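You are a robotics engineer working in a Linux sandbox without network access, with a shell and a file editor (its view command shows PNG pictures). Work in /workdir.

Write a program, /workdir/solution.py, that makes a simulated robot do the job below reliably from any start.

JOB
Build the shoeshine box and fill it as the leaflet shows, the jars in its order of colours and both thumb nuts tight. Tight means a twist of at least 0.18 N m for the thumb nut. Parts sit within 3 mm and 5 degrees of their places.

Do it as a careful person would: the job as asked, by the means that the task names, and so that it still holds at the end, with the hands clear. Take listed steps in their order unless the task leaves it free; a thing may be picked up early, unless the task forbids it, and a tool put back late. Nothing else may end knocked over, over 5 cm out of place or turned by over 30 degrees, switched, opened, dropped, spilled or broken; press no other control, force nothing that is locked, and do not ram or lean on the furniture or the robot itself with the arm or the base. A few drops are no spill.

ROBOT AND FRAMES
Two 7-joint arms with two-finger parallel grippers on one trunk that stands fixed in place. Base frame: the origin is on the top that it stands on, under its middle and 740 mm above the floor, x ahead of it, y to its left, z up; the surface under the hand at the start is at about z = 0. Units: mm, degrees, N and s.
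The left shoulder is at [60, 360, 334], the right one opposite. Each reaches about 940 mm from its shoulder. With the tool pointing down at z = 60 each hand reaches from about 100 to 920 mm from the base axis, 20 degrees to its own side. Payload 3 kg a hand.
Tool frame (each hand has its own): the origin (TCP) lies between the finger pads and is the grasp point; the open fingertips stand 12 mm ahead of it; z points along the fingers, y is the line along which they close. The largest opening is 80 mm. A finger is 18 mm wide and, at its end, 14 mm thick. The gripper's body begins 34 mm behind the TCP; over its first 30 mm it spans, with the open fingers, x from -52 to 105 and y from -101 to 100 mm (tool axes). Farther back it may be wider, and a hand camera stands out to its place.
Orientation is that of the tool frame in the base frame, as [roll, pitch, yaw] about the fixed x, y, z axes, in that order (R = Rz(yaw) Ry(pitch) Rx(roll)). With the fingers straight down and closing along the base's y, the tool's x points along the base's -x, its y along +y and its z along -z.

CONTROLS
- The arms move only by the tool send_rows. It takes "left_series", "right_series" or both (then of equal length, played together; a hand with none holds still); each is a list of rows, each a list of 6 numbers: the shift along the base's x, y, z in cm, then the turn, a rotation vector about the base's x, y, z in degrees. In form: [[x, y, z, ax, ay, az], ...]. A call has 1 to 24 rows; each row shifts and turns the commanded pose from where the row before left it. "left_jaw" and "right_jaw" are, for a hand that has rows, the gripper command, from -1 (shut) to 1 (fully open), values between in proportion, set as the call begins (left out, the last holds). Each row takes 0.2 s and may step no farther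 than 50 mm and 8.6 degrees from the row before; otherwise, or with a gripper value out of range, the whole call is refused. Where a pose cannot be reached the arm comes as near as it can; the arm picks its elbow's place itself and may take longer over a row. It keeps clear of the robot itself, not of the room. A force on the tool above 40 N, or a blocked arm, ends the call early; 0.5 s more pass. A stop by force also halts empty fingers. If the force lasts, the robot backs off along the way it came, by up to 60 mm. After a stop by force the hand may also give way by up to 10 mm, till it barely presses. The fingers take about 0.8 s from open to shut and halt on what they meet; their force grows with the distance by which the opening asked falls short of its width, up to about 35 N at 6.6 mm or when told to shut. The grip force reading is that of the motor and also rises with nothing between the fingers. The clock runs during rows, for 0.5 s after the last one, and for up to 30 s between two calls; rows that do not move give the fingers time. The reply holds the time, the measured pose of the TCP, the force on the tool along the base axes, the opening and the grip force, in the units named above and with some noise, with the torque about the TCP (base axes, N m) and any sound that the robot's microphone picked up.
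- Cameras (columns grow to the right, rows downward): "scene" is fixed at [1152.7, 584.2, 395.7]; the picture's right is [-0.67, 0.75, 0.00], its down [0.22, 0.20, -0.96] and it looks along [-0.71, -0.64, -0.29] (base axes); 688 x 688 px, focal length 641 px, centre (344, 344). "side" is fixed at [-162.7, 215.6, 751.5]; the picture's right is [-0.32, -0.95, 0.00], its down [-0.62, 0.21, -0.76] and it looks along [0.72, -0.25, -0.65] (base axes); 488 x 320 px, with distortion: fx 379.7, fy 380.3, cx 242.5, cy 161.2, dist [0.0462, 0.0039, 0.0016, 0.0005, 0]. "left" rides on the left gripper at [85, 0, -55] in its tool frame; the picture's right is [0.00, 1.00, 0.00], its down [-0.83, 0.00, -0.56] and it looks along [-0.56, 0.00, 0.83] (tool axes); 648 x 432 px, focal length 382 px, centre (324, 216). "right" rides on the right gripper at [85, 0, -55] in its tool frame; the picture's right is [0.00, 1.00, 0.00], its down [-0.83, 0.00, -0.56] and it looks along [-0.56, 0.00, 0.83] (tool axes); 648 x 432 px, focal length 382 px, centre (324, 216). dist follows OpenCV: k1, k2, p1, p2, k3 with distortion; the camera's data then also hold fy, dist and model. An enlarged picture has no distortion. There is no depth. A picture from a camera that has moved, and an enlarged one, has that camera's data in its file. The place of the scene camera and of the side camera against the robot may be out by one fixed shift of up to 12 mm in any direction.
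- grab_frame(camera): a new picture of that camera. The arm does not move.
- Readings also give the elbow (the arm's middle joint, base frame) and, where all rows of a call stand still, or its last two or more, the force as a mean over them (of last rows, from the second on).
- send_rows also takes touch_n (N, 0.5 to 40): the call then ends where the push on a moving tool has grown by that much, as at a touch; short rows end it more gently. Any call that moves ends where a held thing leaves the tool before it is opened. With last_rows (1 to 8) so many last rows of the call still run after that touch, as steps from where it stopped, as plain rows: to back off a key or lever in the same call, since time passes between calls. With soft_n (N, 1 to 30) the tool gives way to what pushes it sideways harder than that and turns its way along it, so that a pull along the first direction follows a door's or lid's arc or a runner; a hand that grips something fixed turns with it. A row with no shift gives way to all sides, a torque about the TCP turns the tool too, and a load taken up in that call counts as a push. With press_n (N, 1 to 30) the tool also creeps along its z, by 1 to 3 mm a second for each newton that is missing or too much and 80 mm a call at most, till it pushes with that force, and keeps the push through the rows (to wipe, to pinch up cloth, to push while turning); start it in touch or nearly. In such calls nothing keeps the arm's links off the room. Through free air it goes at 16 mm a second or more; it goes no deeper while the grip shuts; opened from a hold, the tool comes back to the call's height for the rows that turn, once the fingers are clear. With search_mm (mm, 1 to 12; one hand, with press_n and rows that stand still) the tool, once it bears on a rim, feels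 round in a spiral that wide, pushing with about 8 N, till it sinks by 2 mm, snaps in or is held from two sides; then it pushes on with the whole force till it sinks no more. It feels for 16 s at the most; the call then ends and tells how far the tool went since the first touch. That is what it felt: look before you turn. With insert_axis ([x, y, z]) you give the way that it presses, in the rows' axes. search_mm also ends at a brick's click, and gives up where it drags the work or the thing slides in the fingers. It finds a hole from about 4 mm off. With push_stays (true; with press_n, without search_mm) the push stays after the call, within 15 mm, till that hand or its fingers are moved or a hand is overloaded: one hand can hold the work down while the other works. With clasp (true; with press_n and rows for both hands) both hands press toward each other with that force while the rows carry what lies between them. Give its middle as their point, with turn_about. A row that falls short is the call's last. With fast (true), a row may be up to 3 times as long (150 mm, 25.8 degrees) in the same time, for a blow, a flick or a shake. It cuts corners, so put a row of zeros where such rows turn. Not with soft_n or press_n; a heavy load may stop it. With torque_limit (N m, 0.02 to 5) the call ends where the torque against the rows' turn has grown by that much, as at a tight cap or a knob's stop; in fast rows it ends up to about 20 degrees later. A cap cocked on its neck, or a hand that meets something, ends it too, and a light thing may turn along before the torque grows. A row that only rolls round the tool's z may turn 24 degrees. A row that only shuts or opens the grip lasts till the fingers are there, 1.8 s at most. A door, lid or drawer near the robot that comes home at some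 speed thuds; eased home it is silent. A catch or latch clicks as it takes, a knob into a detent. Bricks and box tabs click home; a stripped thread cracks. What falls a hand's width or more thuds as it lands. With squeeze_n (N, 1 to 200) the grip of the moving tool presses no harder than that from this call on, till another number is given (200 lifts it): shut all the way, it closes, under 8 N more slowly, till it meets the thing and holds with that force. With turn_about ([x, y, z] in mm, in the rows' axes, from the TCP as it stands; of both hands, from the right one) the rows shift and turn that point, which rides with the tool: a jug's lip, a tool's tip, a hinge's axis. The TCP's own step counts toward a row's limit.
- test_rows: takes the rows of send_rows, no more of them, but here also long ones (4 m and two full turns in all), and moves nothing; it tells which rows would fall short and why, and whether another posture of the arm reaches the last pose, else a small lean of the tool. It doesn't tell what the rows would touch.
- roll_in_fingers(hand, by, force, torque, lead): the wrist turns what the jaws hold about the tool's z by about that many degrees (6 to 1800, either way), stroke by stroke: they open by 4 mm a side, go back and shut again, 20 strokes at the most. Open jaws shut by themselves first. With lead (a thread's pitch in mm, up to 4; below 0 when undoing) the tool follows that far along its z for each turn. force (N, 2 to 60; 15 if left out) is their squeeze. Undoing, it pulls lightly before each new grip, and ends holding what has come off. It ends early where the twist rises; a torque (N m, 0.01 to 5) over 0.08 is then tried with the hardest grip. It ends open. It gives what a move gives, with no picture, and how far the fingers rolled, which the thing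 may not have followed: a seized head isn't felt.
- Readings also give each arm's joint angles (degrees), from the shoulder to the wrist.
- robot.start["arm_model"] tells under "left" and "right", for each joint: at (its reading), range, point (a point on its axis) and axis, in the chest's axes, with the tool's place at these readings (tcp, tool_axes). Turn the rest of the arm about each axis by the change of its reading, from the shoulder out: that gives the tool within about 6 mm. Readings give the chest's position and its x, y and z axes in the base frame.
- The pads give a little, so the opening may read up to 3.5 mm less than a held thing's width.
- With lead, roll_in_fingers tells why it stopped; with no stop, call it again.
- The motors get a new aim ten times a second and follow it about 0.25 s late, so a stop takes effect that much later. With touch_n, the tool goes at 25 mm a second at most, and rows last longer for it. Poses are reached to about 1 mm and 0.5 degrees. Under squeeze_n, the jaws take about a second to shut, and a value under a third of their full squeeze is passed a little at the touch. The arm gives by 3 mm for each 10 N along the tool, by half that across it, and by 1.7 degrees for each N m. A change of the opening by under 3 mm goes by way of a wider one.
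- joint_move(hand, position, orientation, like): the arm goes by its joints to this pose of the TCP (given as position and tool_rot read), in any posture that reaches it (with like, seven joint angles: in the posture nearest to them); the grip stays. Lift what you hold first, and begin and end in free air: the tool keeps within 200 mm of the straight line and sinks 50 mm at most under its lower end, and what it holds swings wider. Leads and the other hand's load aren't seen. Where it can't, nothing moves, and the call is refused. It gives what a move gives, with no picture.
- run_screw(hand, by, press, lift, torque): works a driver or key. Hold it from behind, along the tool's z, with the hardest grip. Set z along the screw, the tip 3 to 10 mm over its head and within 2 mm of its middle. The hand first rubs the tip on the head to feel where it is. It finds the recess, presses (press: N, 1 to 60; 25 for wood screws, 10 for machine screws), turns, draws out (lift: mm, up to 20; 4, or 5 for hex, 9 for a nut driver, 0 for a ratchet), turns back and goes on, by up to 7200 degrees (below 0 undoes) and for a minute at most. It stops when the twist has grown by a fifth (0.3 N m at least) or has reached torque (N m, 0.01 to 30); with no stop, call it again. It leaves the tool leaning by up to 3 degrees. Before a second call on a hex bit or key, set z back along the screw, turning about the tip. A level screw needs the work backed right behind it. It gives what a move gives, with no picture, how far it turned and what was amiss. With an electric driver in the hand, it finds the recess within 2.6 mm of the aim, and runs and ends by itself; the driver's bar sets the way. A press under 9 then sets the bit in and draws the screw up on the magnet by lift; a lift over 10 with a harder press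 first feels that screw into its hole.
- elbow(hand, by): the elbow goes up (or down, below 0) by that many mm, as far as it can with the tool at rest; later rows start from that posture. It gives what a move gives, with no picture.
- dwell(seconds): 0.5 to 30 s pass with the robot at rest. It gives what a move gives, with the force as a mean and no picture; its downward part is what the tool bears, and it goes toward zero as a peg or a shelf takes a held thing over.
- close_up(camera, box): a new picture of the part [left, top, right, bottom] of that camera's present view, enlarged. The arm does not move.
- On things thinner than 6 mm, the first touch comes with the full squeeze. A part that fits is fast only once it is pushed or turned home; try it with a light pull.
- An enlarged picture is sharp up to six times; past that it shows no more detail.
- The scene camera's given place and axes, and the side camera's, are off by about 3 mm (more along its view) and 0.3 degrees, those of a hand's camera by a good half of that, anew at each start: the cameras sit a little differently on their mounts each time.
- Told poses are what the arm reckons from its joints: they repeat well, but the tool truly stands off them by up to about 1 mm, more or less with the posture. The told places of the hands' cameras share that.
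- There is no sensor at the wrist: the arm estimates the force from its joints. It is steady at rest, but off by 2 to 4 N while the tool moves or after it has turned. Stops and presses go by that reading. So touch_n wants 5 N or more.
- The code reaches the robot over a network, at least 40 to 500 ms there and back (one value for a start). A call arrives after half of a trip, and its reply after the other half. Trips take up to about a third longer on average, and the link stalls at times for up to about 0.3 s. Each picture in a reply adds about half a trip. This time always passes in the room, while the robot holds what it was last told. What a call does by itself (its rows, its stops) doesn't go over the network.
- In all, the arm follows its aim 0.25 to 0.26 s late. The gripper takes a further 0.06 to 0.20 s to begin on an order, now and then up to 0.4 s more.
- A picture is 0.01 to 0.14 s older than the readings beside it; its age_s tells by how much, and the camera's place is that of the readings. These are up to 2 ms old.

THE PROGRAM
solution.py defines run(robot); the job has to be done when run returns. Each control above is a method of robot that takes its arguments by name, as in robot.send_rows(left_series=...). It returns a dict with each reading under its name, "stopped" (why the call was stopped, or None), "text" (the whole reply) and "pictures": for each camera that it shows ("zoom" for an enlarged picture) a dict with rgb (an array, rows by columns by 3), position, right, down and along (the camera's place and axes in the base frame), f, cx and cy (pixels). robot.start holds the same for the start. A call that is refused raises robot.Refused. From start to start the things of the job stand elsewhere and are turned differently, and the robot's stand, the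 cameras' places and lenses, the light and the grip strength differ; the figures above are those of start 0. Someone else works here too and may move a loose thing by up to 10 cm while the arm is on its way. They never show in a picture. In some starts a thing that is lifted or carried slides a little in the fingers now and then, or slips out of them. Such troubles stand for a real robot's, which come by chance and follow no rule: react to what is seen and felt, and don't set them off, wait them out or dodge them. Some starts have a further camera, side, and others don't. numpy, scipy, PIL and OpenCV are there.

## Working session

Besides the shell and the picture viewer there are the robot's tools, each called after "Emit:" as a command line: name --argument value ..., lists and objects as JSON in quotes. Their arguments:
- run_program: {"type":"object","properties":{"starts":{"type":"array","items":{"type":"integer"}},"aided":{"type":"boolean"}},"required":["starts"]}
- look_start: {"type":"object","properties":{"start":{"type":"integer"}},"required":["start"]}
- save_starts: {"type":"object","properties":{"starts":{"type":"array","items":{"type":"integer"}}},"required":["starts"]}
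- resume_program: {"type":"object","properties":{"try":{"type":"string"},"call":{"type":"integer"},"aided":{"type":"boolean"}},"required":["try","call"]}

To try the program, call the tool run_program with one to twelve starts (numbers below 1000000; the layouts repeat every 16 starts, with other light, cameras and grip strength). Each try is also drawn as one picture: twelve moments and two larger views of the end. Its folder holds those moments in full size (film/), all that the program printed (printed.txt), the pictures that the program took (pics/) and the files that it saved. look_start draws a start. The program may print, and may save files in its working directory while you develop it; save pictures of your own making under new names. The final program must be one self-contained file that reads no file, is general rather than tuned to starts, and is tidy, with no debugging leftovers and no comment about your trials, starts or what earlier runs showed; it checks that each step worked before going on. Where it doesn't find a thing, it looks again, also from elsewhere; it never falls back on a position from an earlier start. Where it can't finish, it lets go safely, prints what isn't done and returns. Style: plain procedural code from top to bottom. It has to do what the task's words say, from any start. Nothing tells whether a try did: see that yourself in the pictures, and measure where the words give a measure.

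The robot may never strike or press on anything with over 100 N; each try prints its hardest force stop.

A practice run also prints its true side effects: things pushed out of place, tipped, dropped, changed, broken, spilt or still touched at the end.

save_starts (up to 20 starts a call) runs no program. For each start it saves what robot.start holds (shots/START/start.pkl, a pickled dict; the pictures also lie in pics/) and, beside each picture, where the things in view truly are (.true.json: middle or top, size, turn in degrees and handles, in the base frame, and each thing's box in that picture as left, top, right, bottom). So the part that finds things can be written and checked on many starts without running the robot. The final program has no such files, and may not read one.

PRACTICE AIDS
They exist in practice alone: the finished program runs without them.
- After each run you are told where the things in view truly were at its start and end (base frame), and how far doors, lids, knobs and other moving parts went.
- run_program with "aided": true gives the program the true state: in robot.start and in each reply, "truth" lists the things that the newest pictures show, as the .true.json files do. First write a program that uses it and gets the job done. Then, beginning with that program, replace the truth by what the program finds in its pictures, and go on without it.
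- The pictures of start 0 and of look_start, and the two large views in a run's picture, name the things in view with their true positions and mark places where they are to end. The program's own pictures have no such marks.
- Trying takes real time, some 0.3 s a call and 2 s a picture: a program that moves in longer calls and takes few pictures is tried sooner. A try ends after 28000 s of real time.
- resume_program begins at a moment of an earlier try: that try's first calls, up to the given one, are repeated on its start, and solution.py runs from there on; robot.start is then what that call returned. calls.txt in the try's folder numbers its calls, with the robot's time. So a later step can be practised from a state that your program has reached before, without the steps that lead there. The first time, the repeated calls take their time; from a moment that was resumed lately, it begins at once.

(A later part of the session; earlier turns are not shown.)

```bash
cd /workdir/dev; cat p3_find.py hook.py x_short.py mk.sh tr.py show.py off.py rep.py
```

```text
# ---------------------------------------------------------------- searching pictures

def lattice(xs, ys, zs):
    return np.stack(np.meshgrid(xs, ys, zs), axis=-1).reshape(-1, 3).astype(float)


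# A paint is its share of red less that of blue, its share of green (percent) and its log brightness,
# then how far each of them may differ.
PAINTS = {
    "wood": ((24, 32.4, 0.0), (5, 1.5, 0.6)), "dark wood": ((27, 30.9, -0.55), (13, 2, 0.65)),
    "pale wood": ((20, 33.9, 0.25), (3.5, 1.5, 0.4)), "brass": ((40, 37.7, 0.0), (8, 3, 0.7)),
    "iron": ((0, 33.2, 0.3), (4, 2, 0.6)), "bristle": ((3, 33, -2.0), (18, 9, 1.2)),
    "paper": ((2, 33.5, 0.3), (5, 2, 0.6)), "black": ((1, 33.3, -0.85), (5, 2.5, 0.5)),
    "red": ((32, 23.3, -0.3), (12, 5, 0.6)), "blue": ((-29, 28.2, -0.4), (12, 4, 0.6)),
}
# Points in each kind of thing that show its paint.
PAINTED = {
    "frame": lattice((-129, 129), (-80, 80), (8, 60)),
    "jar holder": lattice((-98, -34, 34, 98), (-19, 19), (12,)),
    "brush holder": lattice((-100, -74, 74, 100), (-17, 17), (12,)),
    "top bar": lattice((-125, -60, 60, 125), (-12, 12), (8,)),
    "side panel": lattice((-110, -30, 30, 110), (0,), (35, 46)),
    "end panel": lattice((-22, 0, 22), (0,), (90, 114)),
    "jar": lattice((-12, 0, 12), (-12, 12), (42,)),
    "dauber": lattice((-6, 0, 6), (-6, 0, 6), (97,)),
    "brush": lattice((-50, -17, 17, 50), (-9, 9), (30,)),
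    "nut": lattice((-6, 6), (-6, 6), (10,)),
    "footrest": lattice((-49.4, -20, 26.4, 53.4), (-10, 10), (30,)),
    "leaflet": carry(turn(x=LEAFLET_SLOPE), lattice((-195, -95, 40, 192), (30, 70), (0,))),
}


def paint_match(view, colours, paint):
    """How well colours agree with a paint (0 to 1), judged against the white of the camera's own fingers."""
    hand = view["camera"]
    side = view["openings"][hand] / 2 + 12
    fingers = project(view, carry(view["tools"][hand], lattice((8.7,), (-side, side), (-2, 2, 6))))[0]
    balanced = (colours + 1) / np.median(colours_at(view, fingers[None])[0] + 1, axis=0)
    shares = balanced @ [[100, 0], [0, 100], [-100, 0]] / balanced.sum(axis=-1, keepdims=True)
    brightness = np.log((colours.mean(axis=-1, keepdims=True) + 1) / np.median(view["image"].mean(axis=2)))
    middle, spread = PAINTS[paint]
    return np.exp(-0.5 * length((np.concatenate([shares, brightness], axis=-1) - middle) / spread) ** 4)


def edge_maps(view, name, slack):
    """For each of eight directions, how plainly an edge that no other thing accounts for runs near each pixel."""
    image = view["image"]
    gx, gy = (cv2.Sobel(image, cv2.CV_32F, 1 - k, k) / 8 for k in (0, 1))
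    xx, yy, xy = (gx * gx).sum(axis=2), (gy * gy).sum(axis=2), (gx * gy).sum(axis=2)
    contrast = np.sqrt(xx + yy) / (1.5 * faintest(view, image))
    for other in things.keys() - {name}:
        for column, row in visible_edges(view, other)["pixels"].round():
            cv2.circle(contrast, (int(column), int(row)), 3, 0, -1)
    normal = 0.5 * np.arctan2(2 * xy, xx - yy)
    disc = cv2.getStructuringElement(cv2.MORPH_ELLIPSE, (2 * slack + 1,) * 2)
    maps = [contrast ** 2 / (1 + contrast ** 2) * np.sin(normal - k * np.pi / 8) ** 10 for k in range(8)]
    return np.array([cv2.GaussianBlur(cv2.dilate(m, disc), (0, 0), slack) for m in maps])


def look_up(view, maps, pixels, *layers):
    column, row = np.moveaxis(pixels.round().clip(0, np.array(maps.shape[:-3:-1]) - 1).astype(int), -1, 0)
    return maps[(*layers, row, column)] * in_picture(view, pixels)


def agreement(view, maps, name, pose, offsets, samples):
    """For each offset from the pose, how well the view's paint and edges go with the thing standing there."""
    shape, eye = shape_of(name), eye_pose(view)[:3, 3]
    spots = project(view, carry(pose, PAINTED[things[name]["kind"]]) + offsets[:, None])[0]
    paint = 0.3 + look_up(view, maps[0], spots).mean(axis=1)
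    if not samples:
        return paint
    points, tangents, spans = wire(shape, pose, eye)
    run = np.cumsum(spans * length(np.cross(tangents, points - eye)))
    index = np.searchsorted(run, np.linspace(0, run[-1], samples, endpoint=False))
    index = index[~hidden(points[index], eye, shape, pose, -0.12)]
    pixels, ahead = (project(view, points[index] + step * tangents[index] + offsets[:, None])[0] for step in (0, 1))
    ways = np.round(np.angle((ahead - pixels) @ [1, 1j]) * 8 / np.pi).astype(int) % 8
    return paint * (0.1 + look_up(view, maps[1], pixels, ways).sum(axis=1) / (len(index) + 1))


def scan(views, name, poses, offsets, slack, count):
    """The best few of all these poses with all these offsets."""
    maps = [(paint_match(view, view["image"], things[name]["paint"]), edge_maps(view, name, slack)) for view in views]
    finds = []
    for pose in poses:
        places = offsets
        for used, samples, kept in ((1, 0, 2500), (1, 40, 200), (len(views), 200, 40)):
            score = np.prod([agreement(views[k], maps[k], name, pose, places, samples) for k in range(used)], axis=0)
            best = np.argsort(-score)[:kept]
            score, places = score[best], places[best]
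        finds += [(value, shift(*place) @ pose) for value, place in zip(score, places)]
    tried, chosen = [], []
    for _, pose in sorted(finds, key=lambda find: -find[0])[:400]:
        corners = carry(pose, shape_of(name)["corners"])
        if len(chosen) < count and all(length(corners - other).mean() > 7 for other in tried):
            tried.append(corners)
            chosen += [] if taken(name, pose) else [pose]
    return chosen


def distance_to(name, points):
    """How far points are outside a thing at least; below zero inside it."""
    local = carry(inverse(pose_of(name)), points)
    return np.min([(local @ planes[:, :3].T + planes[:, 3]).max(axis=1) for planes in shape_of(name)["solids"]], axis=0)


def taken(name, pose):
    """Whether the thing would stick in another."""
    points = carry(pose, shape_of(name)["skin"][::9])
    inside = np.zeros(len(points), bool)
    for other, thing in things.items():
        if name not in (other, thing["on"]) and thing["on"] not in HANDS:
            hollow = other == "frame" or (thing["on"] == "frame" and thing["kind"] != things[name]["kind"])
            inside |= distance_to(other, points) < (-6 if hollow else 2)
    return inside.mean() > 0.2


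def likeness(views, name):
    """How well all the views that show a thing bear out its edges and its paint, from 0 to 1."""
    scores, extents = np.array([support(view, name) for view in views]).T
    for k, view in enumerate(views):
        spots = carry(pose_of(name, view), PAINTED[things[name]["kind"]])
        pixels = project(view, spots)[0]
        shown = in_picture(view, pixels) & ~covered(view, spots, name, False)
        if view["camera"] in HANDS and shown.any():
            scores[k] *= 0.5 + 0.5 * paint_match(view, colours_at(view, pixels[None, shown]), things[name]["paint"]).mean()
    return scores[extents >= 0.4 * extents.max()].min()


def settle_on_best(views, name, poses, spread, reach):
    """Fits a thing from each of the poses, the likeliest first, keeps the best result and returns its likeness."""
    best, kept = 0.0, things[name]["pose"]
    for pose in poses:
        things[name]["pose"] = inverse(carrier_pose(things[name]["on"], views[0])) @ pose
        fit(views, {name: spread}, reach)
        score = likeness(views, name)
        if score > best + 0.02 and not taken(name, pose_of(name, views[0])):
            best, kept = score, things[name]["pose"]
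    things[name]["pose"] = kept
    return best




# ================= development hooks =================
import re,pickle,copy,time,traceback
np.set_printoptions(suppress=True,linewidth=220,precision=2)
LOG=[];CNT=[0]
class Spy:
    def __init__(s,r): s.r=r; s.start=r.start; s.Refused=r.Refused
    def __getattr__(s,k):
        f=getattr(s.r,k)
        def g(**a):
            r=f(**a); CNT[0]+=1
            if k not in('grab_frame','close_up','test_rows'):
                h=a.get('hand') or ('left' if 'left_series' in a else 'right')
                o={x:(round(y,2) if isinstance(y,float) else y) for x,y in a.items() if 'series' not in x and x!='hand'}
                print(f"    #{CNT[0]} {r['time_s']:.0f}s {k[:4]} {h[0]}{len(a.get(h+'_series',[]))}",o or '',np.array(r[h+'_position']),np.array(r[h+'_tool_rot']),'F',np.array(r[h+'_ft_force']),'w',r[h+'_gripper_width'],'E%.0f'%r[h+'_elbow'][1],*[re.sub(r': the force on the tool changed by as much.*',' touch',l) for l in r['text'].split('\n') if not l.startswith(('left_','right_','chest','time','taken')) and 'joints allow' not in l])
            return r
        return g
_mv=make_view
def make_view(p,c):
    v=_mv(p,c); v['call']=CNT[0]; v['jpg']=cv2.imencode('.png',np.asarray(p['rgb']))[1]; return v
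def _light(v): return {k:x for k,x in v.items() if k not in('image','maps')}
_fit=fit; QUIET=[0]
def fit(views,spreads,reach):
    before=copy.deepcopy((things,mounts)); r=_fit(views,spreads,reach)
    if not QUIET[0]:
        LOG.append(dict(views=[_light(v) for v in views],before=before,after=copy.deepcopy((things,mounts)),spreads=spreads,reach=reach,readings=dict(readings)))
        print(f"   fit{len(LOG)-1}",'; '.join(f"{n} d{difference(np.eye(4),inverse(before[0][n]['pose'])@things[n]['pose']).round(1)} s{r[n][:3].max():.2f} {[round(support(v,n)[0],2) for v in views]}" for n in spreads if n in things and max(spreads[n])>.02))
    return r
def quiet(name):
    f=globals()[name]
    def g(*a,**k):
        QUIET[0]+=1
        try: return f(*a,**k)
        finally: QUIET[0]-=1
    globals()[name]=g
for _n in('calibrate_mount','calibrate_scene'): quiet(_n)
_sob=settle_on_best
def settle_on_best(views,name,poses,spread,reach):
    before=copy.deepcopy((things,mounts)); QUIET[0]+=1
    try: r=_sob(views,name,poses,spread,reach)
    finally: QUIET[0]-=1
    LOG.append(dict(views=[_light(v) for v in views],before=before,after=copy.deepcopy((things,mounts)),name=name,poses=poses,spread=spread,reach=reach,readings=dict(readings)))
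    print(f"   best{len(LOG)-1} {name} on {things[name]['on']} L={r:.2f} d{difference(np.eye(4),inverse(before[0][name]['pose'])@things[name]['pose']).round(1)} at {pose_of(name)[:3,3].round(0)} lean {lean(pose_of(name)):.0f}")
    return r
EVENTS=[]
def watch(fn,bad):
    f=globals()[fn]
    def g(*a,**k):
        r=f(*a,**k); t=f"{fn}({','.join(x for x in a if isinstance(x,str))})={round(r,2) if isinstance(r,float) else r}"
        if fn=='sits': t+=str(difference(np.eye(4),inverse(a[1])@things[a[0]]['pose']).round(1))
        print('  >',t)
        if bad(r): EVENTS.append(f'#{CNT[0]} '+t)
        return r
    globals()[fn]=g
for _n in('take','put','sits','tighten'): watch(_n,lambda r:not r)
watch('locate',lambda r:True); watch('measure',lambda r:not r or r<.4)
_lo=lower
def lower(robot,hand,depth,sway=0):
    if sway: EVENTS.append(f'#{CNT[0]} sway')
    return _lo(robot,hand,depth,sway)
_pg=plan_grip
def plan_grip(hand,name,*a):
    t=time.process_time(); r=_pg(hand,name,*a); k=[g is r[0] for g in kind_of(name)['grips']].index(True)
    print(f'  > plan {hand} grip {k} in {time.process_time()-t:.1f}s')
    if k and 'jar'!=things[name]['kind']: EVENTS.append(f'{name} grip{k}')
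    return r
_install=install;STATES={}
def install(robot,name,*a,**k):
    print('==',name,'after call',CNT[0]); STATES[name]=(CNT[0],copy.deepcopy((things,mounts)))
    if name==globals().get('STOP_AT'): raise KeyboardInterrupt
    return _install(robot,name,*a,**k)
_run=run
import contextlib
def run(robot):
    with open('trace.txt','w') as f, contextlib.redirect_stdout(f):
        try: globals().get('experiment',_run)(Spy(robot))
        except KeyboardInterrupt: pass
        except Exception: print(traceback.format_exc()); EVENTS.append('CRASH')
    pickle.dump(dict(log=LOG,states=STATES),open('log.pkl','wb'))
    print('last:',list(STATES)[-1:],'; '.join(EVENTS)[:400])
_sits=sits
def sits(name,place): return _sits(name,place@shift(z=7 if 'nut' in name else 0))
def tighten(robot,hand):
    note(robot.roll_in_fingers(hand=hand,by=140,lead=1.25,torque=0.27)); return True
#!/bin/sh
# mk.sh [extra files]: dev build;  mk.sh final: clean build
cd /workdir/dev
if [ "$1" = final ]; then cat p1_shapes.py p1b_models.py p2_fit.py p3_find.py p4_move.py p5_job.py > ../solution.py
else cat p1_shapes.py p1b_models.py p2_fit.py p3_find.py p4_move.py p5_job.py hook.py "$@" > ../solution.py; fi
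cd ..; python3 -c "import solution" ; rm -rf __pycache__
import sys,re
# tr.py RUN first last [regex]
run,a,b=sys.argv[1],int(sys.argv[2]),int(sys.argv[3]); pat=sys.argv[4] if len(sys.argv)>4 else '.'
n=0
for l in open(f'/workdir/runs/{run.replace("_","_start") if "start" not in run else run}/trace.txt'):
    m=re.match(r'\s+#(\d+)',l)
    if m: n=int(m[1])
    if a<=n<=b and re.search(pat,l) and not (pat=='.' and re.match(r'\s+fit\d+ [^f]|\s+fit\d+ first|\s+fit\d+ foot',l)):
        l=re.sub(r'\s+',' ',l).replace('[ ','[').replace(' ]',']').replace('send ','').replace("'",'').replace('left_','').replace('right_','').replace('. ',' ').replace('.]',']')
        if m: l=re.sub(r'F \[(.*?)\]',lambda k:'' if max(abs(float(x)) for x in k[1].split())<6 else k[0],l)
        print(l[:210])
exec(open('/workdir/dev/off.py').read())
ims=[]
for a in sys.argv[1:]:
    if '_' in a: run=a; continue
    k,*w=a.split(':'); V,e=entry(run,int(k))
    for v in ([V[int(w[0])]] if w else V):
        im=overlay(v); ims.append(im[:432,:648] if v['camera']!='scene' else im[128:560,20:668])
save(ims,2 if len(ims)<=6 else 3)
# offline helpers
import json,pickle,sys,time,glob,os
from PIL import Image
os.chdir('/workdir/dev')
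exec(''.join(open(f).read() for f in ['p1_shapes.py','p1b_models.py','p2_fit.py','p3_find.py','p4_move.py','p5_job.py','dbg.py'] if os.path.exists(f)))
from meas import save
np.set_printoptions(suppress=True,linewidth=200,precision=2)
def reset():
    for st in (things,mounts,readings): st.clear()
    mounts.update({c:np.eye(4) for c in (*HANDS,'scene')})
    things.update({h+' hand':{'kind':'hand','pose':np.eye(4),'on':h} for h in HANDS})
def old_survey(s):
    reset(); S=pickle.load(open(f'../runs/008_start{s}/survey.pkl','rb')); mounts.update(S['mounts']); V={}
    for k,v in S['views'].items():
        im=v['image'].astype(np.float32); sm=cv2.blur(im,(1,7))
        V[k]=dict(camera=v['camera'],image=im,grain=np.median(length(sm[:,2:]-sm[:,:-2]))/2,f=v['f'],centre=v['centre'],told=v['told']['eye'],tools={h:v['told'][h] for h in HANDS},openings={h:80 for h in HANDS})
    return V
KIND={'shine box frame':'frame','buffing brush':'brush','thumb nut':'nut'}
def truth_of(s):
    out={}
    for f in glob.glob(f'../shots/{s}/pics/*.true.json'):
        for t in json.load(open(f))['things']:
            n=KIND.get(t['name'],t['name']).replace(' shoe cream','')
            out[(n,tuple(t['centre']))]=shift(*t['centre'][:2],t['foot_top_z'][0])@turn(z=t['yaw'])
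    return [(k[0],p) for k,p in out.items()]
import copy
def thaw(v):
    v=dict(v); v['image']=cv2.GaussianBlur(cv2.imdecode(v['jpg'],1).astype(np.float32),(0,0),0.7); return v
_L={}
def entry(run,k,when='after'):
    if run not in _L: _L.clear(); _L[run]=pickle.load(open(glob.glob(f'../runs/{run}/log.pkl')[0],'rb'))
    e=_L[run]['log'][k]; reset(); t,m=copy.deepcopy(e[when]); things.clear(); things.update(t); mounts.update(m); readings.update(e['readings'])
    return [thaw(v) for v in e['views']],e
def survey_of(s):
    reset(); S=pickle.load(open(f'../runs/010_start{s}/survey.pkl','rb')); mounts.update(S['mounts'])
    for h in HANDS: readings[h+'_gripper_width']=80
    return {k:[thaw(v) for v in vs] for k,vs in S['views'].items()}
def ortho(v,P,u0,u1,w0,w1,s=6,g=5):
    u,w=np.meshgrid(np.arange(u0,u1,1/s),np.arange(w1,w0,-1/s))
    q=project(v,carry(P,np.stack([u,0*u,w],-1)))[0].astype(np.float32)
    im=cv2.remap(v['image'],q[...,0],q[...,1],cv2.INTER_CUBIC); im=(255*np.clip(im/np.percentile(im,99),0,1)**.7).astype(np.uint8); ov=im.copy()
    for k in range(-300,300,g):
        cv2.line(ov,(0,int((w1-k)*s)),(9999,int((w1-k)*s)),(0,255,255)); cv2.line(ov,(int((k-u0)*s),0),(int((k-u0)*s),9999),(0,255,255))
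    im=cv2.addWeighted(im,.8,ov,.2,0)
    for k in range(-300,300,2*g): cv2.putText(im,str(k),(0,int((w1-k)*s)),0,.35,(255,255,0)); cv2.putText(im,str(k),(int((k-u0)*s),10),0,.35,(255,255,0))
    return im
def facing(v,p):
    d=eye_pose(v)[:3,3]-p; return shift(*p)@turn(z=np.degrees(np.arctan2(d[1],d[0]))+90)
def rep(f,*pairs):
    s=open('/workdir/dev/'+f).read()
    for a,b in zip(pairs[::2],pairs[1::2]):
        assert s.count(a)==1,(f,a,s.count(a))
        s=s.replace(a,b)
    open('/workdir/dev/'+f,'w').write(s)
def redef(f,name,new):
    import re
    s=open('/workdir/dev/'+f).read()
    m=re.search(r'^def '+name+r'\(.*?(?=^\S|\Z)',s,re.S|re.M); assert m,name
    s=s[:m.start()]+(new.strip('\n')+'\n\n\n' if new else '')+s[m.end():]
    open('/workdir/dev/'+f,'w').write(s)
```

Emit:
run_program --starts '[21,25,27,28,29,30]'

```text
start 21: the program ran to its end; ended at 993 s after 581 calls; force stops 0; side effects: sb rest is still touched; picture: runs/015_start21/film.png
truly, at the start (base frame, mm): shine box frame middle [500.0, -93.0, 81.0], turned 90.0 degrees; side panel middle [500.0, -403.0, 34.0], turned 90.0 degrees; end panel middle [412.0, -403.0, 70.0], turned 90.0 degrees; dauber middle [385.0, 272.0, 61.0], turned -90.0 degrees; side panel middle [456.0, -403.0, 34.0], turned 90.0 degrees; end panel middle [368.0, -403.0, 70.0], turned 90.0 degrees; dauber middle [385.0, 327.0, 61.0], turned -90.0 degrees; jar holder middle [637.0, 217.0, 17.0], turned 90.0 degrees; brush holder middle [551.0, 217.0, 17.0], turned 90.0 degrees; black shoe cream jar middle [468.0, 217.0, 33.0], turned -90.0 degrees; red shoe cream jar middle [468.0, 302.0, 33.0], turned -90.0 degrees; blue shoe cream jar middle [468.0, 132.0, 33.0], turned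 -90.0 degrees; buffing brush middle [385.0, 157.0, 29.0], turned 90.0 degrees; top bar middle [560.0, -403.0, 23.0], turned 90.0 degrees; footrest middle [637.0, -448.0, 28.0], turned 90.0 degrees; thumb nut middle [637.0, -341.0, 16.0], turned -90.0 degrees
truly, at the end (base frame, mm): shine box frame middle [502.0, -94.0, 81.0], turned 89.0 degrees; side panel middle [577.0, -95.0, 39.0], turned 89.0 degrees; end panel middle [504.0, 35.0, 75.0], turned -1.0 degrees; dauber middle [468.0, -9.0, 66.0], turned -137.0 degrees; side panel middle [428.0, -92.0, 39.0], turned -91.0 degrees; end panel middle [501.0, -223.0, 75.0], turned -1.0 degrees; dauber middle [466.0, -179.0, 66.0], turned 163.0 degrees; jar holder middle [538.0, -95.0, 22.0], turned 89.0 degrees; brush holder middle [467.0, -94.0, 22.0], turned 89.0 degrees; black shoe cream jar middle [536.0, -163.0, 38.0], turned -103.0 degrees; red shoe cream jar middle [538.0, -95.0, 38.0], turned -96.0 degrees; blue shoe cream jar middle [539.0, -27.0, 38.0], turned -92.0 degrees; buffing brush middle [467.0, -93.0, 34.0], turned 90.0 degrees; top bar middle [503.0, -94.0, 142.0], turned 89.0 degrees; footrest middle [461.0, -437.0, 369.0], turned 50.0 degrees; thumb nut middle [501.0, -206.0, 161.0], turned 128.0 degrees
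last: ['footrest'] #68 sway; #129 take(left,red jar)=False; #136 locate(red jar)=True; #343 sits(first side panel)=False[ 1.7 -0.7  2.8  1.1 -0.2  0. ]; #351 take(right,first side panel)=False; #357 locate(first side panel)=True; #365 take(right,first side panel)=False; #371 locate(first side panel)=True; #379 take(right,first side panel)=False; #385 locate(first side panel)=True; top bar grip1; footrest grip1; #537

start 25: the program ran to its end; ended at 940 s after 467 calls; force stops 0; side effects: none; picture: runs/015_start25/film.png
truly, at the start (base frame, mm): shine box frame middle [485.0, -92.0, 81.0], turned 90.0 degrees; side panel middle [498.0, -423.0, 34.0], turned 89.0 degrees; end panel middle [410.0, -423.0, 70.0], turned 89.0 degrees; dauber middle [385.0, 272.0, 61.0], turned -90.0 degrees; side panel middle [454.0, -423.0, 34.0], turned 89.0 degrees; end panel middle [366.0, -422.0, 70.0], turned 89.0 degrees; dauber middle [385.0, 327.0, 61.0], turned -90.0 degrees; jar holder middle [637.0, 217.0, 17.0], turned 90.0 degrees; brush holder middle [551.0, 217.0, 17.0], turned 90.0 degrees; black shoe cream jar middle [468.0, 217.0, 33.0], turned -90.0 degrees; red shoe cream jar middle [468.0, 302.0, 33.0], turned -90.0 degrees; blue shoe cream jar middle [468.0, 132.0, 33.0], turned -90.0 degrees; buffing brush middle [385.0, 157.0, 29.0], turned 90.0 degrees; top bar middle [558.0, -424.0, 23.0], turned 89.0 degrees; footrest middle [635.0, -470.0, 28.0], turned 89.0 degrees; thumb nut middle [636.0, -363.0, 16.0], turned -91.0 degrees
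truly, at the end (base frame, mm): shine box frame middle [486.0, -92.0, 81.0], turned 89.0 degrees; side panel middle [561.0, -92.0, 39.0], turned 90.0 degrees; end panel middle [488.0, 37.0, 75.0], turned -1.0 degrees; dauber middle [452.0, -8.0, 66.0], turned -135.0 degrees; side panel middle [411.0, -91.0, 39.0], turned 89.0 degrees; end panel middle [485.0, -221.0, 75.0], turned -1.0 degrees; dauber middle [449.0, -177.0, 66.0], turned 164.0 degrees; jar holder middle [522.0, -93.0, 22.0], turned 89.0 degrees; brush holder middle [450.0, -92.0, 22.0], turned 89.0 degrees; black shoe cream jar middle [520.0, -162.0, 38.0], turned -98.0 degrees; red shoe cream jar middle [522.0, -93.0, 38.0], turned -29.0 degrees; blue shoe cream jar middle [523.0, -24.0, 38.0], turned -86.0 degrees; buffing brush middle [451.0, -92.0, 34.0], turned 90.0 degrees; top bar middle [486.0, -93.0, 142.0], turned 89.0 degrees; footrest middle [486.0, -93.0, 153.0], turned 89.0 degrees; thumb nut middle [487.0, 20.0, 160.0], turned 129.0 degrees
last: ['footrest'] #99 take(left,black jar)=False; #105 locate(black jar)=True; top bar grip1; footrest grip1

start 27: the program ran to its end; ended at 675 s after 383 calls; force stops 0; side effects: none; picture: runs/015_start27/film.png
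truly, at the start (base frame, mm): shine box frame middle [482.0, -84.0, 81.0], turned 89.0 degrees; side panel middle [500.0, -403.0, 34.0], turned 90.0 degrees; end panel middle [412.0, -403.0, 70.0], turned 90.0 degrees; dauber middle [377.0, 272.0, 61.0], turned -90.0 degrees; side panel middle [456.0, -403.0, 34.0], turned 90.0 degrees; end panel middle [368.0, -403.0, 70.0], turned 90.0 degrees; dauber middle [378.0, 327.0, 61.0], turned -90.0 degrees; jar holder middle [629.0, 215.0, 17.0], turned 90.0 degrees; brush holder middle [543.0, 216.0, 17.0], turned 90.0 degrees; black shoe cream jar middle [460.0, 216.0, 33.0], turned -90.0 degrees; red shoe cream jar middle [461.0, 301.0, 33.0], turned -90.0 degrees; blue shoe cream jar middle [459.0, 131.0, 33.0], turned -90.0 degrees; buffing brush middle [377.0, 157.0, 29.0], turned 90.0 degrees; top bar middle [560.0, -403.0, 23.0], turned 90.0 degrees; footrest middle [637.0, -448.0, 28.0], turned 90.0 degrees; thumb nut middle [637.0, -341.0, 16.0], turned -90.0 degrees
truly, at the end (base frame, mm): shine box frame middle [484.0, -84.0, 81.0], turned 88.0 degrees; side panel middle [500.0, -403.0, 34.0], turned 90.0 degrees; end panel middle [488.0, 45.0, 75.0], turned -2.0 degrees; dauber middle [446.0, -168.0, 66.0], turned 162.0 degrees; side panel middle [409.0, -82.0, 39.0], turned 88.0 degrees; end panel middle [481.0, -213.0, 75.0], turned -1.0 degrees; dauber middle [452.0, 1.0, 66.0], turned -139.0 degrees; jar holder middle [520.0, -86.0, 22.0], turned 88.0 degrees; brush holder middle [449.0, -84.0, 22.0], turned 88.0 degrees; black shoe cream jar middle [518.0, -154.0, 38.0], turned -106.0 degrees; red shoe cream jar middle [520.0, -86.0, 38.0], turned -29.0 degrees; blue shoe cream jar middle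 [523.0, -18.0, 38.0], turned -60.0 degrees; buffing brush middle [450.0, -84.0, 34.0], turned 88.0 degrees; top bar middle [560.0, -403.0, 23.0], turned 90.0 degrees; footrest middle [637.0, -448.0, 28.0], turned 90.0 degrees; thumb nut middle [637.0, -341.0, 16.0], turned -90.0 degrees
last: ['first side panel'] #326 sits(first side panel)=False[ 1.  -0.8  3.4  1.   0.5  0.1]; #334 take(right,first side panel)=False; #340 locate(first side panel)=True; #348 take(right,first side panel)=False; #354 locate(first side panel)=True; #362 take(right,first side panel)=False; #368 locate(first side panel)=True; #376 take(right,first side panel)=False; #382 locate(first side panel)=True

start 28: the program ran to its end; ended at 906 s after 457 calls; force stops 0; side effects: none; picture: runs/015_start28/film.png
truly, at the start (base frame, mm): shine box frame middle [500.0, -93.0, 81.0], turned 90.0 degrees; side panel middle [500.0, -403.0, 34.0], turned 90.0 degrees; end panel middle [412.0, -403.0, 70.0], turned 90.0 degrees; dauber middle [384.0, 263.0, 61.0], turned -86.0 degrees; side panel middle [456.0, -403.0, 34.0], turned 90.0 degrees; end panel middle [368.0, -403.0, 70.0], turned 90.0 degrees; dauber middle [380.0, 318.0, 61.0], turned -86.0 degrees; jar holder middle [639.0, 226.0, 17.0], turned 94.0 degrees; brush holder middle [553.0, 220.0, 17.0], turned 94.0 degrees; black shoe cream jar middle [470.0, 214.0, 33.0], turned -86.0 degrees; red shoe cream jar middle [464.0, 299.0, 33.0], turned -86.0 degrees; blue shoe cream jar middle [477.0, 129.0, 33.0], turned -86.0 degrees; buffing brush middle [392.0, 148.0, 29.0], turned 94.0 degrees; top bar middle [560.0, -403.0, 23.0], turned 90.0 degrees; footrest middle [637.0, -448.0, 28.0], turned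 90.0 degrees; thumb nut middle [637.0, -341.0, 16.0], turned -90.0 degrees
truly, at the end (base frame, mm): shine box frame middle [502.0, -93.0, 81.0], turned 90.0 degrees; side panel middle [576.0, -94.0, 39.0], turned 90.0 degrees; end panel middle [503.0, 36.0, 75.0], turned 0.0 degrees; dauber middle [467.0, -9.0, 66.0], turned -132.0 degrees; side panel middle [427.0, -93.0, 39.0], turned 90.0 degrees; end panel middle [501.0, -222.0, 75.0], turned 0.0 degrees; dauber middle [466.0, -178.0, 66.0], turned 168.0 degrees; jar holder middle [537.0, -94.0, 22.0], turned 90.0 degrees; brush holder middle [466.0, -93.0, 22.0], turned 90.0 degrees; black shoe cream jar middle [536.0, -163.0, 38.0], turned -98.0 degrees; red shoe cream jar middle [538.0, -95.0, 38.0], turned -38.0 degrees; blue shoe cream jar middle [538.0, -27.0, 38.0], turned -68.0 degrees; buffing brush middle [467.0, -93.0, 34.0], turned 91.0 degrees; top bar middle [502.0, -93.0, 142.0], turned 90.0 degrees; footrest middle [502.0, -93.0, 153.0], turned 90.0 degrees; thumb nut middle [501.0, -205.0, 161.0], turned 130.0 degrees
last: ['footrest'] #47 take(left,jar holder)=False; #54 locate(jar holder)=True; jar holder grip1; top bar grip1; footrest grip1

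start 29: the program ran to its end; ended at 913 s after 451 calls; force stops 0; side effects: none; picture: runs/015_start29/film.png
truly, at the start (base frame, mm): shine box frame middle [500.0, -93.0, 81.0], turned 90.0 degrees; side panel middle [500.0, -403.0, 34.0], turned 90.0 degrees; end panel middle [412.0, -403.0, 70.0], turned 90.0 degrees; dauber middle [388.0, 277.0, 61.0], turned -94.0 degrees; side panel middle [456.0, -403.0, 34.0], turned 90.0 degrees; end panel middle [368.0, -403.0, 70.0], turned 90.0 degrees; dauber middle [391.0, 331.0, 61.0], turned -94.0 degrees; jar holder middle [636.0, 206.0, 17.0], turned 86.0 degrees; brush holder middle [550.0, 211.0, 17.0], turned 86.0 degrees; black shoe cream jar middle [467.0, 217.0, 33.0], turned -94.0 degrees; red shoe cream jar middle [473.0, 301.0, 33.0], turned -94.0 degrees; blue shoe cream jar middle [462.0, 132.0, 33.0], turned -94.0 degrees; buffing brush middle [381.0, 162.0, 29.0], turned 87.0 degrees; top bar middle [560.0, -403.0, 23.0], turned 90.0 degrees; footrest middle [637.0, -448.0, 28.0], turned 90.0 degrees; thumb nut middle [637.0, -341.0, 16.0], turned -90.0 degrees
truly, at the end (base frame, mm): shine box frame middle [501.0, -93.0, 81.0], turned 90.0 degrees; side panel middle [576.0, -94.0, 39.0], turned 90.0 degrees; end panel middle [501.0, 36.0, 75.0], turned 0.0 degrees; dauber middle [466.0, -8.0, 66.0], turned -139.0 degrees; side panel middle [426.0, -93.0, 39.0], turned 90.0 degrees; end panel middle [501.0, -222.0, 75.0], turned 0.0 degrees; dauber middle [465.0, -179.0, 66.0], turned 162.0 degrees; jar holder middle [537.0, -94.0, 22.0], turned 90.0 degrees; brush holder middle [465.0, -93.0, 22.0], turned 90.0 degrees; black shoe cream jar middle [536.0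, -162.0, 38.0], turned -107.0 degrees; red shoe cream jar middle [537.0, -94.0, 38.0], turned -104.0 degrees; blue shoe cream jar middle [538.0, -26.0, 38.0], turned -90.0 degrees; buffing brush middle [467.0, -94.0, 34.0], turned 90.0 degrees; top bar middle [501.0, -93.0, 142.0], turned 90.0 degrees; footrest middle [502.0, -93.0, 153.0], turned 90.0 degrees; thumb nut middle [501.0, -205.0, 161.0], turned 134.0 degrees
last: ['footrest'] #120 take(left,red jar)=False; #127 locate(red jar)=True; top bar grip1; footrest grip1

start 30: the program ran to its end; ended at 954 s after 496 calls; force stops 0; side effects: none; picture: runs/015_start30/film.png
truly, at the start (base frame, mm): shine box frame middle [485.0, -92.0, 81.0], turned 91.0 degrees; side panel middle [500.0, -403.0, 34.0], turned 90.0 degrees; end panel middle [412.0, -403.0, 70.0], turned 90.0 degrees; dauber middle [388.0, 267.0, 61.0], turned -87.0 degrees; side panel middle [456.0, -403.0, 34.0], turned 90.0 degrees; end panel middle [368.0, -403.0, 70.0], turned 90.0 degrees; dauber middle [385.0, 322.0, 61.0], turned -87.0 degrees; jar holder middle [642.0, 223.0, 17.0], turned 93.0 degrees; brush holder middle [556.0, 219.0, 17.0], turned 93.0 degrees; black shoe cream jar middle [473.0, 215.0, 33.0], turned -87.0 degrees; red shoe cream jar middle [469.0, 300.0, 33.0], turned -87.0 degrees; blue shoe cream jar middle [477.0, 131.0, 33.0], turned -87.0 degrees; buffing brush middle [393.0, 152.0, 29.0], turned 93.0 degrees; top bar middle [560.0, -403.0, 23.0], turned 90.0 degrees; footrest middle [637.0, -448.0, 28.0], turned 90.0 degrees; thumb nut middle [637.0, -341.0, 16.0], turned -90.0 degrees
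truly, at the end (base frame, mm): shine box frame middle [488.0, -92.0, 81.0], turned 91.0 degrees; side panel middle [563.0, -91.0, 39.0], turned 91.0 degrees; end panel middle [486.0, 37.0, 75.0], turned 1.0 degrees; dauber middle [451.0, -8.0, 66.0], turned -133.0 degrees; side panel middle [413.0, -92.0, 39.0], turned 91.0 degrees; end panel middle [489.0, -221.0, 75.0], turned 1.0 degrees; dauber middle [453.0, -177.0, 66.0], turned 167.0 degrees; jar holder middle [523.0, -92.0, 22.0], turned 91.0 degrees; brush holder middle [452.0, -93.0, 22.0], turned 91.0 degrees; black shoe cream jar middle [523.0, -161.0, 38.0], turned -97.0 degrees; red shoe cream jar middle [523.0, -93.0, 38.0], turned -40.0 degrees; blue shoe cream jar middle [523.0, -24.0, 38.0], turned -83.0 degrees; buffing brush middle [453.0, -92.0, 34.0], turned 91.0 degrees; top bar middle [488.0, -93.0, 142.0], turned 91.0 degrees; footrest middle [487.0, -93.0, 153.0], turned 91.0 degrees; thumb nut middle [489.0, -204.0, 161.0], turned 130.0 degrees
last: ['footrest'] #63 measure(left,jar holder)=0.38; #320 sway; #327 sway; top bar grip1; #392 sits(top bar)=False[-0.1 -0.3 10.  -0.4 -0.  -0.5]; footrest grip1
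```

```bash
cd /workdir/dev; python3 tr.py 015_27 300 342; echo; python3 tr.py 015_21 325 352 | cut -c1-170; echo; python3 tr.py 015_21 515 560 | cut -c1-170
```

```text
 #302 532s r15 {jaw: -0.4} [415.7 -452 204.9] [180 -19.9 -89.9]  w 23.6 E-407 
 #304 533s r2 [455.2 -450.9 205] [-179.8 -20.1 -90.2]  w 23.6 E-396 
 #305 534s r5 [455.8 -451.7 94] [-179.6 -20.2 -90.2]  w 23.6 E-365 
 best194 first side panel on None L=0.64 d[4.3 1.9 -3.7 0.2 0.1 -0] at [457 -408 6] lean 1 
 #307 539s r15 {touch_n: 10} [456 -455.8 44.3] [-179.5 -19.9 -90]  w 23.6 E-351 
 best195 first side panel on None L=0.46 d[-1.2 -1.3 -3.3 0 0 1.1] at [456 -406 2] lean 1 
 #309 540s r2 {jaw: -1.0} [456.5 -455.9 45] [-179.4 -19.9 -90]  w 5.6 E-351 
 #310 542s r6 [456 -455.9 74.6] [-179.4 -19.9 -89.9]  w 5.6 E-361 
 > take(right,first side panel)=True 
 #311 547s r17 [407.3 -131.4 204.8] [179.8 -19.7 -91.7]  w 5.6 E-323 
 fit196 frame d[-0 -0 0 -0 0 -0] s0.20 [0.78] 
 fit197 frame d[1.2 -1.3 -0.3 -0.1 0 0.1] s0.12 [0.72, 0.78] 
 best198 first side panel on right L=0.76 d[-4.9 0.3 4.2 -0.5 -0.2 0.1] at [409 -78 169] lean 1 
 > measure(right,first side panel)=0.75 
 #314 553s r11 [407.3 -136.2 110] [-179.3 -20.2 -92]  w 5.6 E-283 
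 fit200 frame d[0.1 -0 0.1 0 -0 0] s0.19 [0.8] 
 fit201 frame d[0.2 -0.3 -0.8 -0.1 0 -0.1] s0.10 [0.7, 0.8] 
 best202 first side panel on right L=0.72 d[0.8 0.1 -1.1 -0 -0.6 -0] at [410 -83 73] lean 1 
 > measure(right,first side panel)=0.73 
 #317 558s r1 [407.7 -135.7 107.1] [-179.3 -19.1 -92]  w 5.6 E-283 
 #318 560s r6 {touch_n: 10} [407.7 -135.5 94.4] [-179.3 -19.1 -92]  w 5.6 E-276 
 fit204 frame d[-0 0 0 0 0 0] s0.19 [0.8] 
 fit205 frame d[-0.3 0.1 -0.3 -0.1 -0 0] s0.11 [0.8, 0.8] 
 best206 first side panel on right L=0.70 d[0.4 0 0.1 0.2 0 0] at [411 -82 59] lean 1 
 > measure(right,first side panel)=0.7 
 #321 567s r16 {touch_n: 10} [407.8 -135.3 56.7] [-179.3 -19.1 -92]  w 5.6 E-258 
 > put(right,first side panel)=True 
 #322 568s r2 {jaw: -0.76} [407.8 -135.3 56.7] [-179.3 -19.1 -92]  w 9.0 E-258 
 #323 570s r6 [407.8 -135.3 101.1] [-179.3 -19 -92]  w 9.0 E-280 
 #324 571s r2 [367.6 -134.5 116.4] [-179.1 -19 -92.1]  w 9.0 E-296 
 fit208 frame d[-0.1 -0.1 -0.1 -0 -0 0] s0.19 [0.78] 
 fit209 frame d[0.4 -0.8 -1.2 0 0 0] s0.12 [0.7, 0.78] 
 best210 first side panel on frame L=0.60 d[1 -1.5 -4.5 0.4 0.5 0.2] at [410 -83 16] lean 1 
 > measure(right,first side panel)=0.59 
 > sits(first side panel)=False[1 -0.8 3.4 1 0.5 0.1] 
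 > plan right grip 0 in 0.1s 
 #327 574s r5 {jaw: -0.4} [368 -129.7 184.6] [-179.4 -19.2 -91.4]  w 24.0 E-328 
 #329 576s r5 [408.7 -131.2 184.6] [-178.7 -19.8 -92.1]  w 24.0 E-315 
 #330 578s r5 [408.7 -131.5 100.6] [-179.2 -19.4 -91.9]  w 24.0 E-278 
 best212 first side panel on frame L=0.51 d[5 0.9 -3.7 0.1 -0.1 -0.1] at [411 -88 12] lean 1 
 #332 582s r15 {touch_n: 10} [408.9 -136.2 67] [-178.7 -19.6 -92.1]  w 24.0 E-259 stopped in row 13 (right hand) touch 
 #333 583s r2 {jaw: -0.4} [408.9 -136.2 67] [-178.8 -19.6 -92.1]  w 24.0 E-259 
 #334 584s r6 [408.1 -135.9 112.2] [-178.8 -19.6 -92.1]  w 24.0 E-283 
 > take(right,first side panel)=False 
 #336 590s r22 {jaw: 1.0} [496 -127 315.5] [170.5 -42 -173.9]  w 79.6 E-295 
 #339 592s r7 {jaw: 1.0} [404.7 -48 326.5] [-172.2 -25.9 175.9]  w 79.6 E-305 
 best213 first side panel on None L=0.56 d[-8.7 -2.6 0.5 -0.7 1.6 180] at [409 -79 13] lean 0 
 > locate(first side panel)=True 
 > plan right grip 0 in 0.1s 
 #341 599s r15 {jaw: -0.4} [367.1 -125.8 326.8] [179.9 -20.2 -91.3]  w 23.8 E-382 

 #325 545s r2 {jaw: -1.0} [456.6 -456.7 47] [-179.1 -20.2 -90.3]  w 5.5 E-356 
 #326 547s r6 [456.6 -456.8 77.2] [-179 -20.2 -90.3]  w 5.5 E-364 
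 > take(right,first side panel)=True 
 #327 551s r15 [427.4 -139.5 173.9] [179.9 -19.9 -90.8]  w 5.5 E-308 
 fit204 frame d[0 0 0 -0 0 0] s0.19 [0.8] 
 fit205 frame d[-0.7 -1 -0.3 -0.1 -0.1 -0] s0.12 [0.85, 0.79] 
 best206 first side panel on right L=0.79 d[-2.8 0.5 2.1 -0.4 0 0.1] at [429 -89 136] lean 0 
 > measure(right,first side panel)=0.8 
 #330 557s r9 [428.4 -145.1 114.5] [-179.4 -19.7 -91]  w 5.5 E-287 
 fit208 frame d[-0.1 -0 0 0 0 0] s0.19 [0.81] 
 fit209 frame d[0.2 0.3 -0.2 -0.2 -0.1 -0.1] s0.10 [0.89, 0.82] 
 best210 first side panel on right L=0.74 d[-2.3 0.6 -0.5 0.2 0.1 -0.2] at [431 -92 76] lean 1 
 > measure(right,first side panel)=0.74 
 #333 561s r1 [427.2 -145.5 109] [179.9 -20 -90.8]  w 5.5 E-284 
 #334 562s r1 [427.5 -146.3 109.7] [179.9 -20.1 -90.3]  w 5.5 E-285 
 #335 564s r5 {touch_n: 10} [427 -146.1 97.5] [180 -20.1 -90.4]  w 5.5 E-276 
 fit212 frame d[0 -0 0 0 0 0] s0.19 [0.81] 
 fit213 frame d[-0.5 0.1 -0.6 -0.2 -0.1 0] s0.10 [0.89, 0.81] 
 best214 first side panel on right L=0.70 d[0.8 -0.2 -0.4 -0.2 -0.8 -0.1] at [428 -93 59] lean 1 
 > measure(right,first side panel)=0.71 
 #338 571s r16 {touch_n: 10} [427.4 -146 59.3] [180 -20.1 -90.3]  w 5.5 E-258 
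 > put(right,first side panel)=True 
 #339 572s r2 {jaw: -0.76} [427.3 -146.1 59] [-179.7 -20.2 -90.5]  w 9.2 E-258 
 #340 574s r6 [426.6 -146.1 103.8] [-179.7 -20.2 -90.5]  w 9.2 E-280 
 #341 575s r2 [387 -146 104.3] [-179.5 -20.2 -90.5]  w 9.2 E-288 
 fit216 frame d[-0.1 0 -0 -0 0 -0] s0.19 [0.8] 
 fit217 frame d[0 -0.5 -0.3 -0.2 -0 0] s0.12 [0.75, 0.8] 
 best218 first side panel on frame L=0.76 d[1.4 -0.5 -4.4 1.5 0.7 -0.1] at [429 -95 16] lean 1 
 > measure(right,first side panel)=0.75 
 > sits(first side panel)=False[1.7 -0.7 2.8 1.1 -0.2 0] 
 > plan right grip 0 in 0.1s 
 #344 578s r6 {jaw: -0.4} [387.4 -142 184.4] [-179.1 -20.3 -91.2]  w 24.1 E-326 
 #346 579s r2 [427.9 -143.9 184.9] [-178.6 -20 -91.3]  w 24.1 E-315 
 #347 581s r5 [426.8 -142.9 100.4] [-178.5 -20.1 -90.8]  w 24.1 E-278 
 best220 first side panel on frame L=0.63 d[4.7 1.2 -5.6 -0 0.1 0.1] at [430 -100 10] lean 1 
 #349 584s r16 {touch_n: 10} [428.4 -147.1 66.9] [-178.5 -20 -91.3]  w 24.1 E-264 stopped in row 13 (right hand) touch 
 #350 585s r2 {jaw: -0.4} [428.4 -147.1 66.9] [-178.5 -20 -91.3]  w 24.1 E-265 
 #351 587s r6 [428.3 -147.8 112.1] [-178.6 -20 -91.3]  w 24.1 E-286 
 > take(right,first side panel)=False 

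 #515 870s r2 [637.9 -466.2 212.6] [-179.9 -0.1 -89.9]  w 51.8 E-370 
 #516 872s r6 [637.6 -468.3 82.2] [-179.4 -0.2 -90.3]  w 51.8 E-367 
 best316 footrest on None L=0.73 d[-0 -0.1 1.4 0.2 0.1 -0.1] at [638 -449 12] lean 0 
 #518 876s r14 {touch_n: 10} [638.5 -466.2 38.8] [-179.8 0 -90.3]  w 51.8 E-370 
 best317 footrest on None L=0.86 d[-0.6 -0.3 0.2 0 0.1 -0.1] at [638 -450 12] lean 0 
 #520 878s r2 {jaw: -1.0} [638.3 -466.1 39] [-179.8 0 -90.3]  w 36.6 E-370 
 #521 879s r6 [638.1 -466.6 68.6] [-179.8 -0.1 -90.3]  w 36.6 E-369 
 > take(right,footrest)=True 
 #522 884s r18 [501.9 -111.5 209.2] [-179.9 0.4 -90.4]  w 36.6 E-312 
 fit318 frame d[-0 -0 0 -0 0 -0] s0.19 [0.76] 
 fit319 frame d[-1.1 -1.2 -1.2 -0.1 -0.1 -0.1] s0.16 [0.4, 0.76] 
 best320 footrest on right L=0.76 d[-0.1 -0.6 -0.7 1 -0.1 -0.3] at [503 -93 182] lean 1 
 > measure(right,footrest)=0.77 
 #525 890s r6 [501.5 -112.1 180.2] [-179 -0.1 -90.9]  w 36.6 E-304 
 fit322 frame d[0.1 0 0 0 -0 0] s0.19 [0.77] 
 fit323 frame d[-0.2 -0 -0.8 -0.1 -0.1 -0.1] s0.18 [0.0, 0.77] 
 best324 footrest on right L=0.83 d[6.7 -1.9 2.1 0.1 -0.2 -0.3] at [505 -88 155] lean 0 
 > measure(right,footrest)=0.83 
 #528 896s r2 [500 -118.9 178.2] [-179 0 -90.9]  w 36.6 E-306 
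 fit326 frame d[-0 -0 -0 -0 -0 0] s0.19 [0.78] 
 fit327 frame d[-0.4 0.1 -0.6 -0 -0.1 -0] s0.16 [0.0, 0.78] 
 best328 footrest on right L=0.83 d[-0.3 -0.1 0.1 0.1 0.1 -0.1] at [504 -95 153] lean 0 
 > measure(right,footrest)=0.83 
 #531 902s r1 [500.4 -118.5 175.2] [-178.9 0 -90.4]  w 36.6 E-305 
 #532 903s r1 [500.4 -118.7 175.2] [-178.9 0 -90.4]  w 36.6 E-305 
 #533 904s r1 [499.6 -119.5 175] [-178.6 0 -90.4]  w 36.6 E-306 
 #534 905s r7 {touch_n: 10} [499.4 -119.1 175] [-178.8 0.1 -90.4]  w 36.6 E-306 stopped in row 3 (right hand) touch 
 fit330 frame d[0.1 -0 0 0 -0 -0] s0.19 [0.78] 
 fit331 frame d[-0.2 0.1 -0.6 -0 -0.1 -0] s0.15 [0.0, 0.78] 
 best332 footrest on right L=0.83 d[0.1 -0.1 -0.2 -0 0 -0] at [503 -95 149] lean 0 
 > measure(right,footrest)=0.84 
 #537 910s r1 [499.4 -119 175] [-178.8 0.1 -90.4]  w 36.6 E-306 
 #538 912s r22 {touch_n: 10} [499.5 -119.6 174.9] [-178.7 0.2 -90.4]  w 36.6 E-306 stopped in row 6 (right hand) touch 
 fit334 frame d[-0.1 0 -0 0 0 -0] s0.19 [0.78] 
 fit335 frame d[-0 0.1 -0.7 0 -0 -0] s0.15 [0.0, 0.78] 
 best336 footrest on right L=0.83 d[-0 -0 0.1 0.2 0.1 -0.1] at [503 -95 149] lean 0 
 > measure(right,footrest)=0.83 
 #541 918s r1 [499.5 -119.6 175] [-178.7 0.1 -90.4]  w 36.6 E-306 
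 #542 920s r23 {touch_n: 10} [501.6 -118.6 174.9] [-178.6 0.4 -90.6]  w 36.6 E-306 stopped in row 8 (right hand) touch 
 fit338 frame d[-0 0 -0 0 -0 -0] s0.19 [0.78] 
 fit339 frame d[-0 0.1 -0.8 0.1 -0.1 0.1] s0.15 [0.01, 0.78] 
 best340 footrest on right L=0.83 d[-0.5 0.2 -0.1 0 0.2 0.1] at [505 -95 149] lean 0 
 > measure(right,footrest)=0.83 
 #545 925s r1 [500.4 -119.1 174.9] [-178.5 0.4 -90.6]  w 36.6 E-306 
 #546 927s r23 {touch_n: 10} [500.5 -119 174.8] [-178.9 0.7 -90.1]  w 36.6 E-306 stopped in row 7 (right hand) touch 
 fit342 frame d[-0 0 -0 -0 0 0] s0.19 [0.78] 
 fit343 frame d[0 -0.4 -0.5 0.1 -0.1 -0] s0.15 [0.0, 0.78] 
 best344 footrest on right L=0.84 d[-0.1 -0.5 0.2 0.1 0.3 -0.1] at [504 -95 150] lean 0 
 > measure(right,footrest)=0.84 
 #549 933s r1 [500.7 -119 174.9] [-178.9 0.7 -90.6]  w 36.6 E-306 
 #550 934s r1 [500 -119.6 174.6] [-178.8 0.7 -90.6]  w 36.6 E-306 
 #551 936s r22 {touch_n: 10} [500.5 -119.4 174.6] [-179.1 1 -89.5]  w 36.6 E-306 stopped in row 7 (right hand) touch 
 fit346 frame d[0 0 -0 -0 -0 -0] s0.19 [0.78] 
 fit347 frame d[-0.1 0.4 -0.8 0.1 -0.1 0] s0.15 [0.0, 0.78] 
 best348 footrest on right L=0.84 d[-0.1 0.3 0 -0 0.3 0.1] at [504 -95 149] lean 0 
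 > measure(right,footrest)=0.85 
 #554 941s r1 [500.6 -119.4 174.9] [-179.1 1 -90.6]  w 36.6 E-306 
 #555 942s r1 [500.1 -119 174.9] [-179 1 -90.6]  w 36.6 E-306 
 #556 944s r23 {touch_n: 10} [499.4 -120 174.8] [-178.9 1 -90.3]  w 36.6 E-307 stopped in row 6 (right hand) touch 
 fit350 frame d[0.1 -0 0.1 0 -0 -0] s0.19 [0.78] 
 fit351 frame d[-0.1 -0.2 -0.8 0.1 -0.1 -0] s0.15 [0.0, 0.78] 
 best352 footrest on right L=0.84 d[-0.2 -0.2 -0.3 -0.1 -0 -0.1] at [503 -96 149] lean 0 
 > measure(right,footrest)=0.84 
 #559 949s r1 [500.2 -119 174.8] [-178.8 1 -90.3]  w 36.6 E-307 
 #560 951s r22 {touch_n: 10} [500.7 -119.4 174.6] [-178.7 1.1 -89.8]  w 36.6 E-307 stopped in row 6 (right hand) touch 
 fit354 frame d[-0.1 0 -0.1 -0 0 0] s0.19 [0.78] 
 fit355 frame d[0.1 0.1 -0.7 0.1 -0.1 0] s0.16 [0.0, 0.78] 
 best356 footrest on right L=0.83 d[0 -0.2 0.3 0.1 0.1 -0.1] at [504 -95 149] lean 0 
 > measure(right,footrest)=0.84 
```

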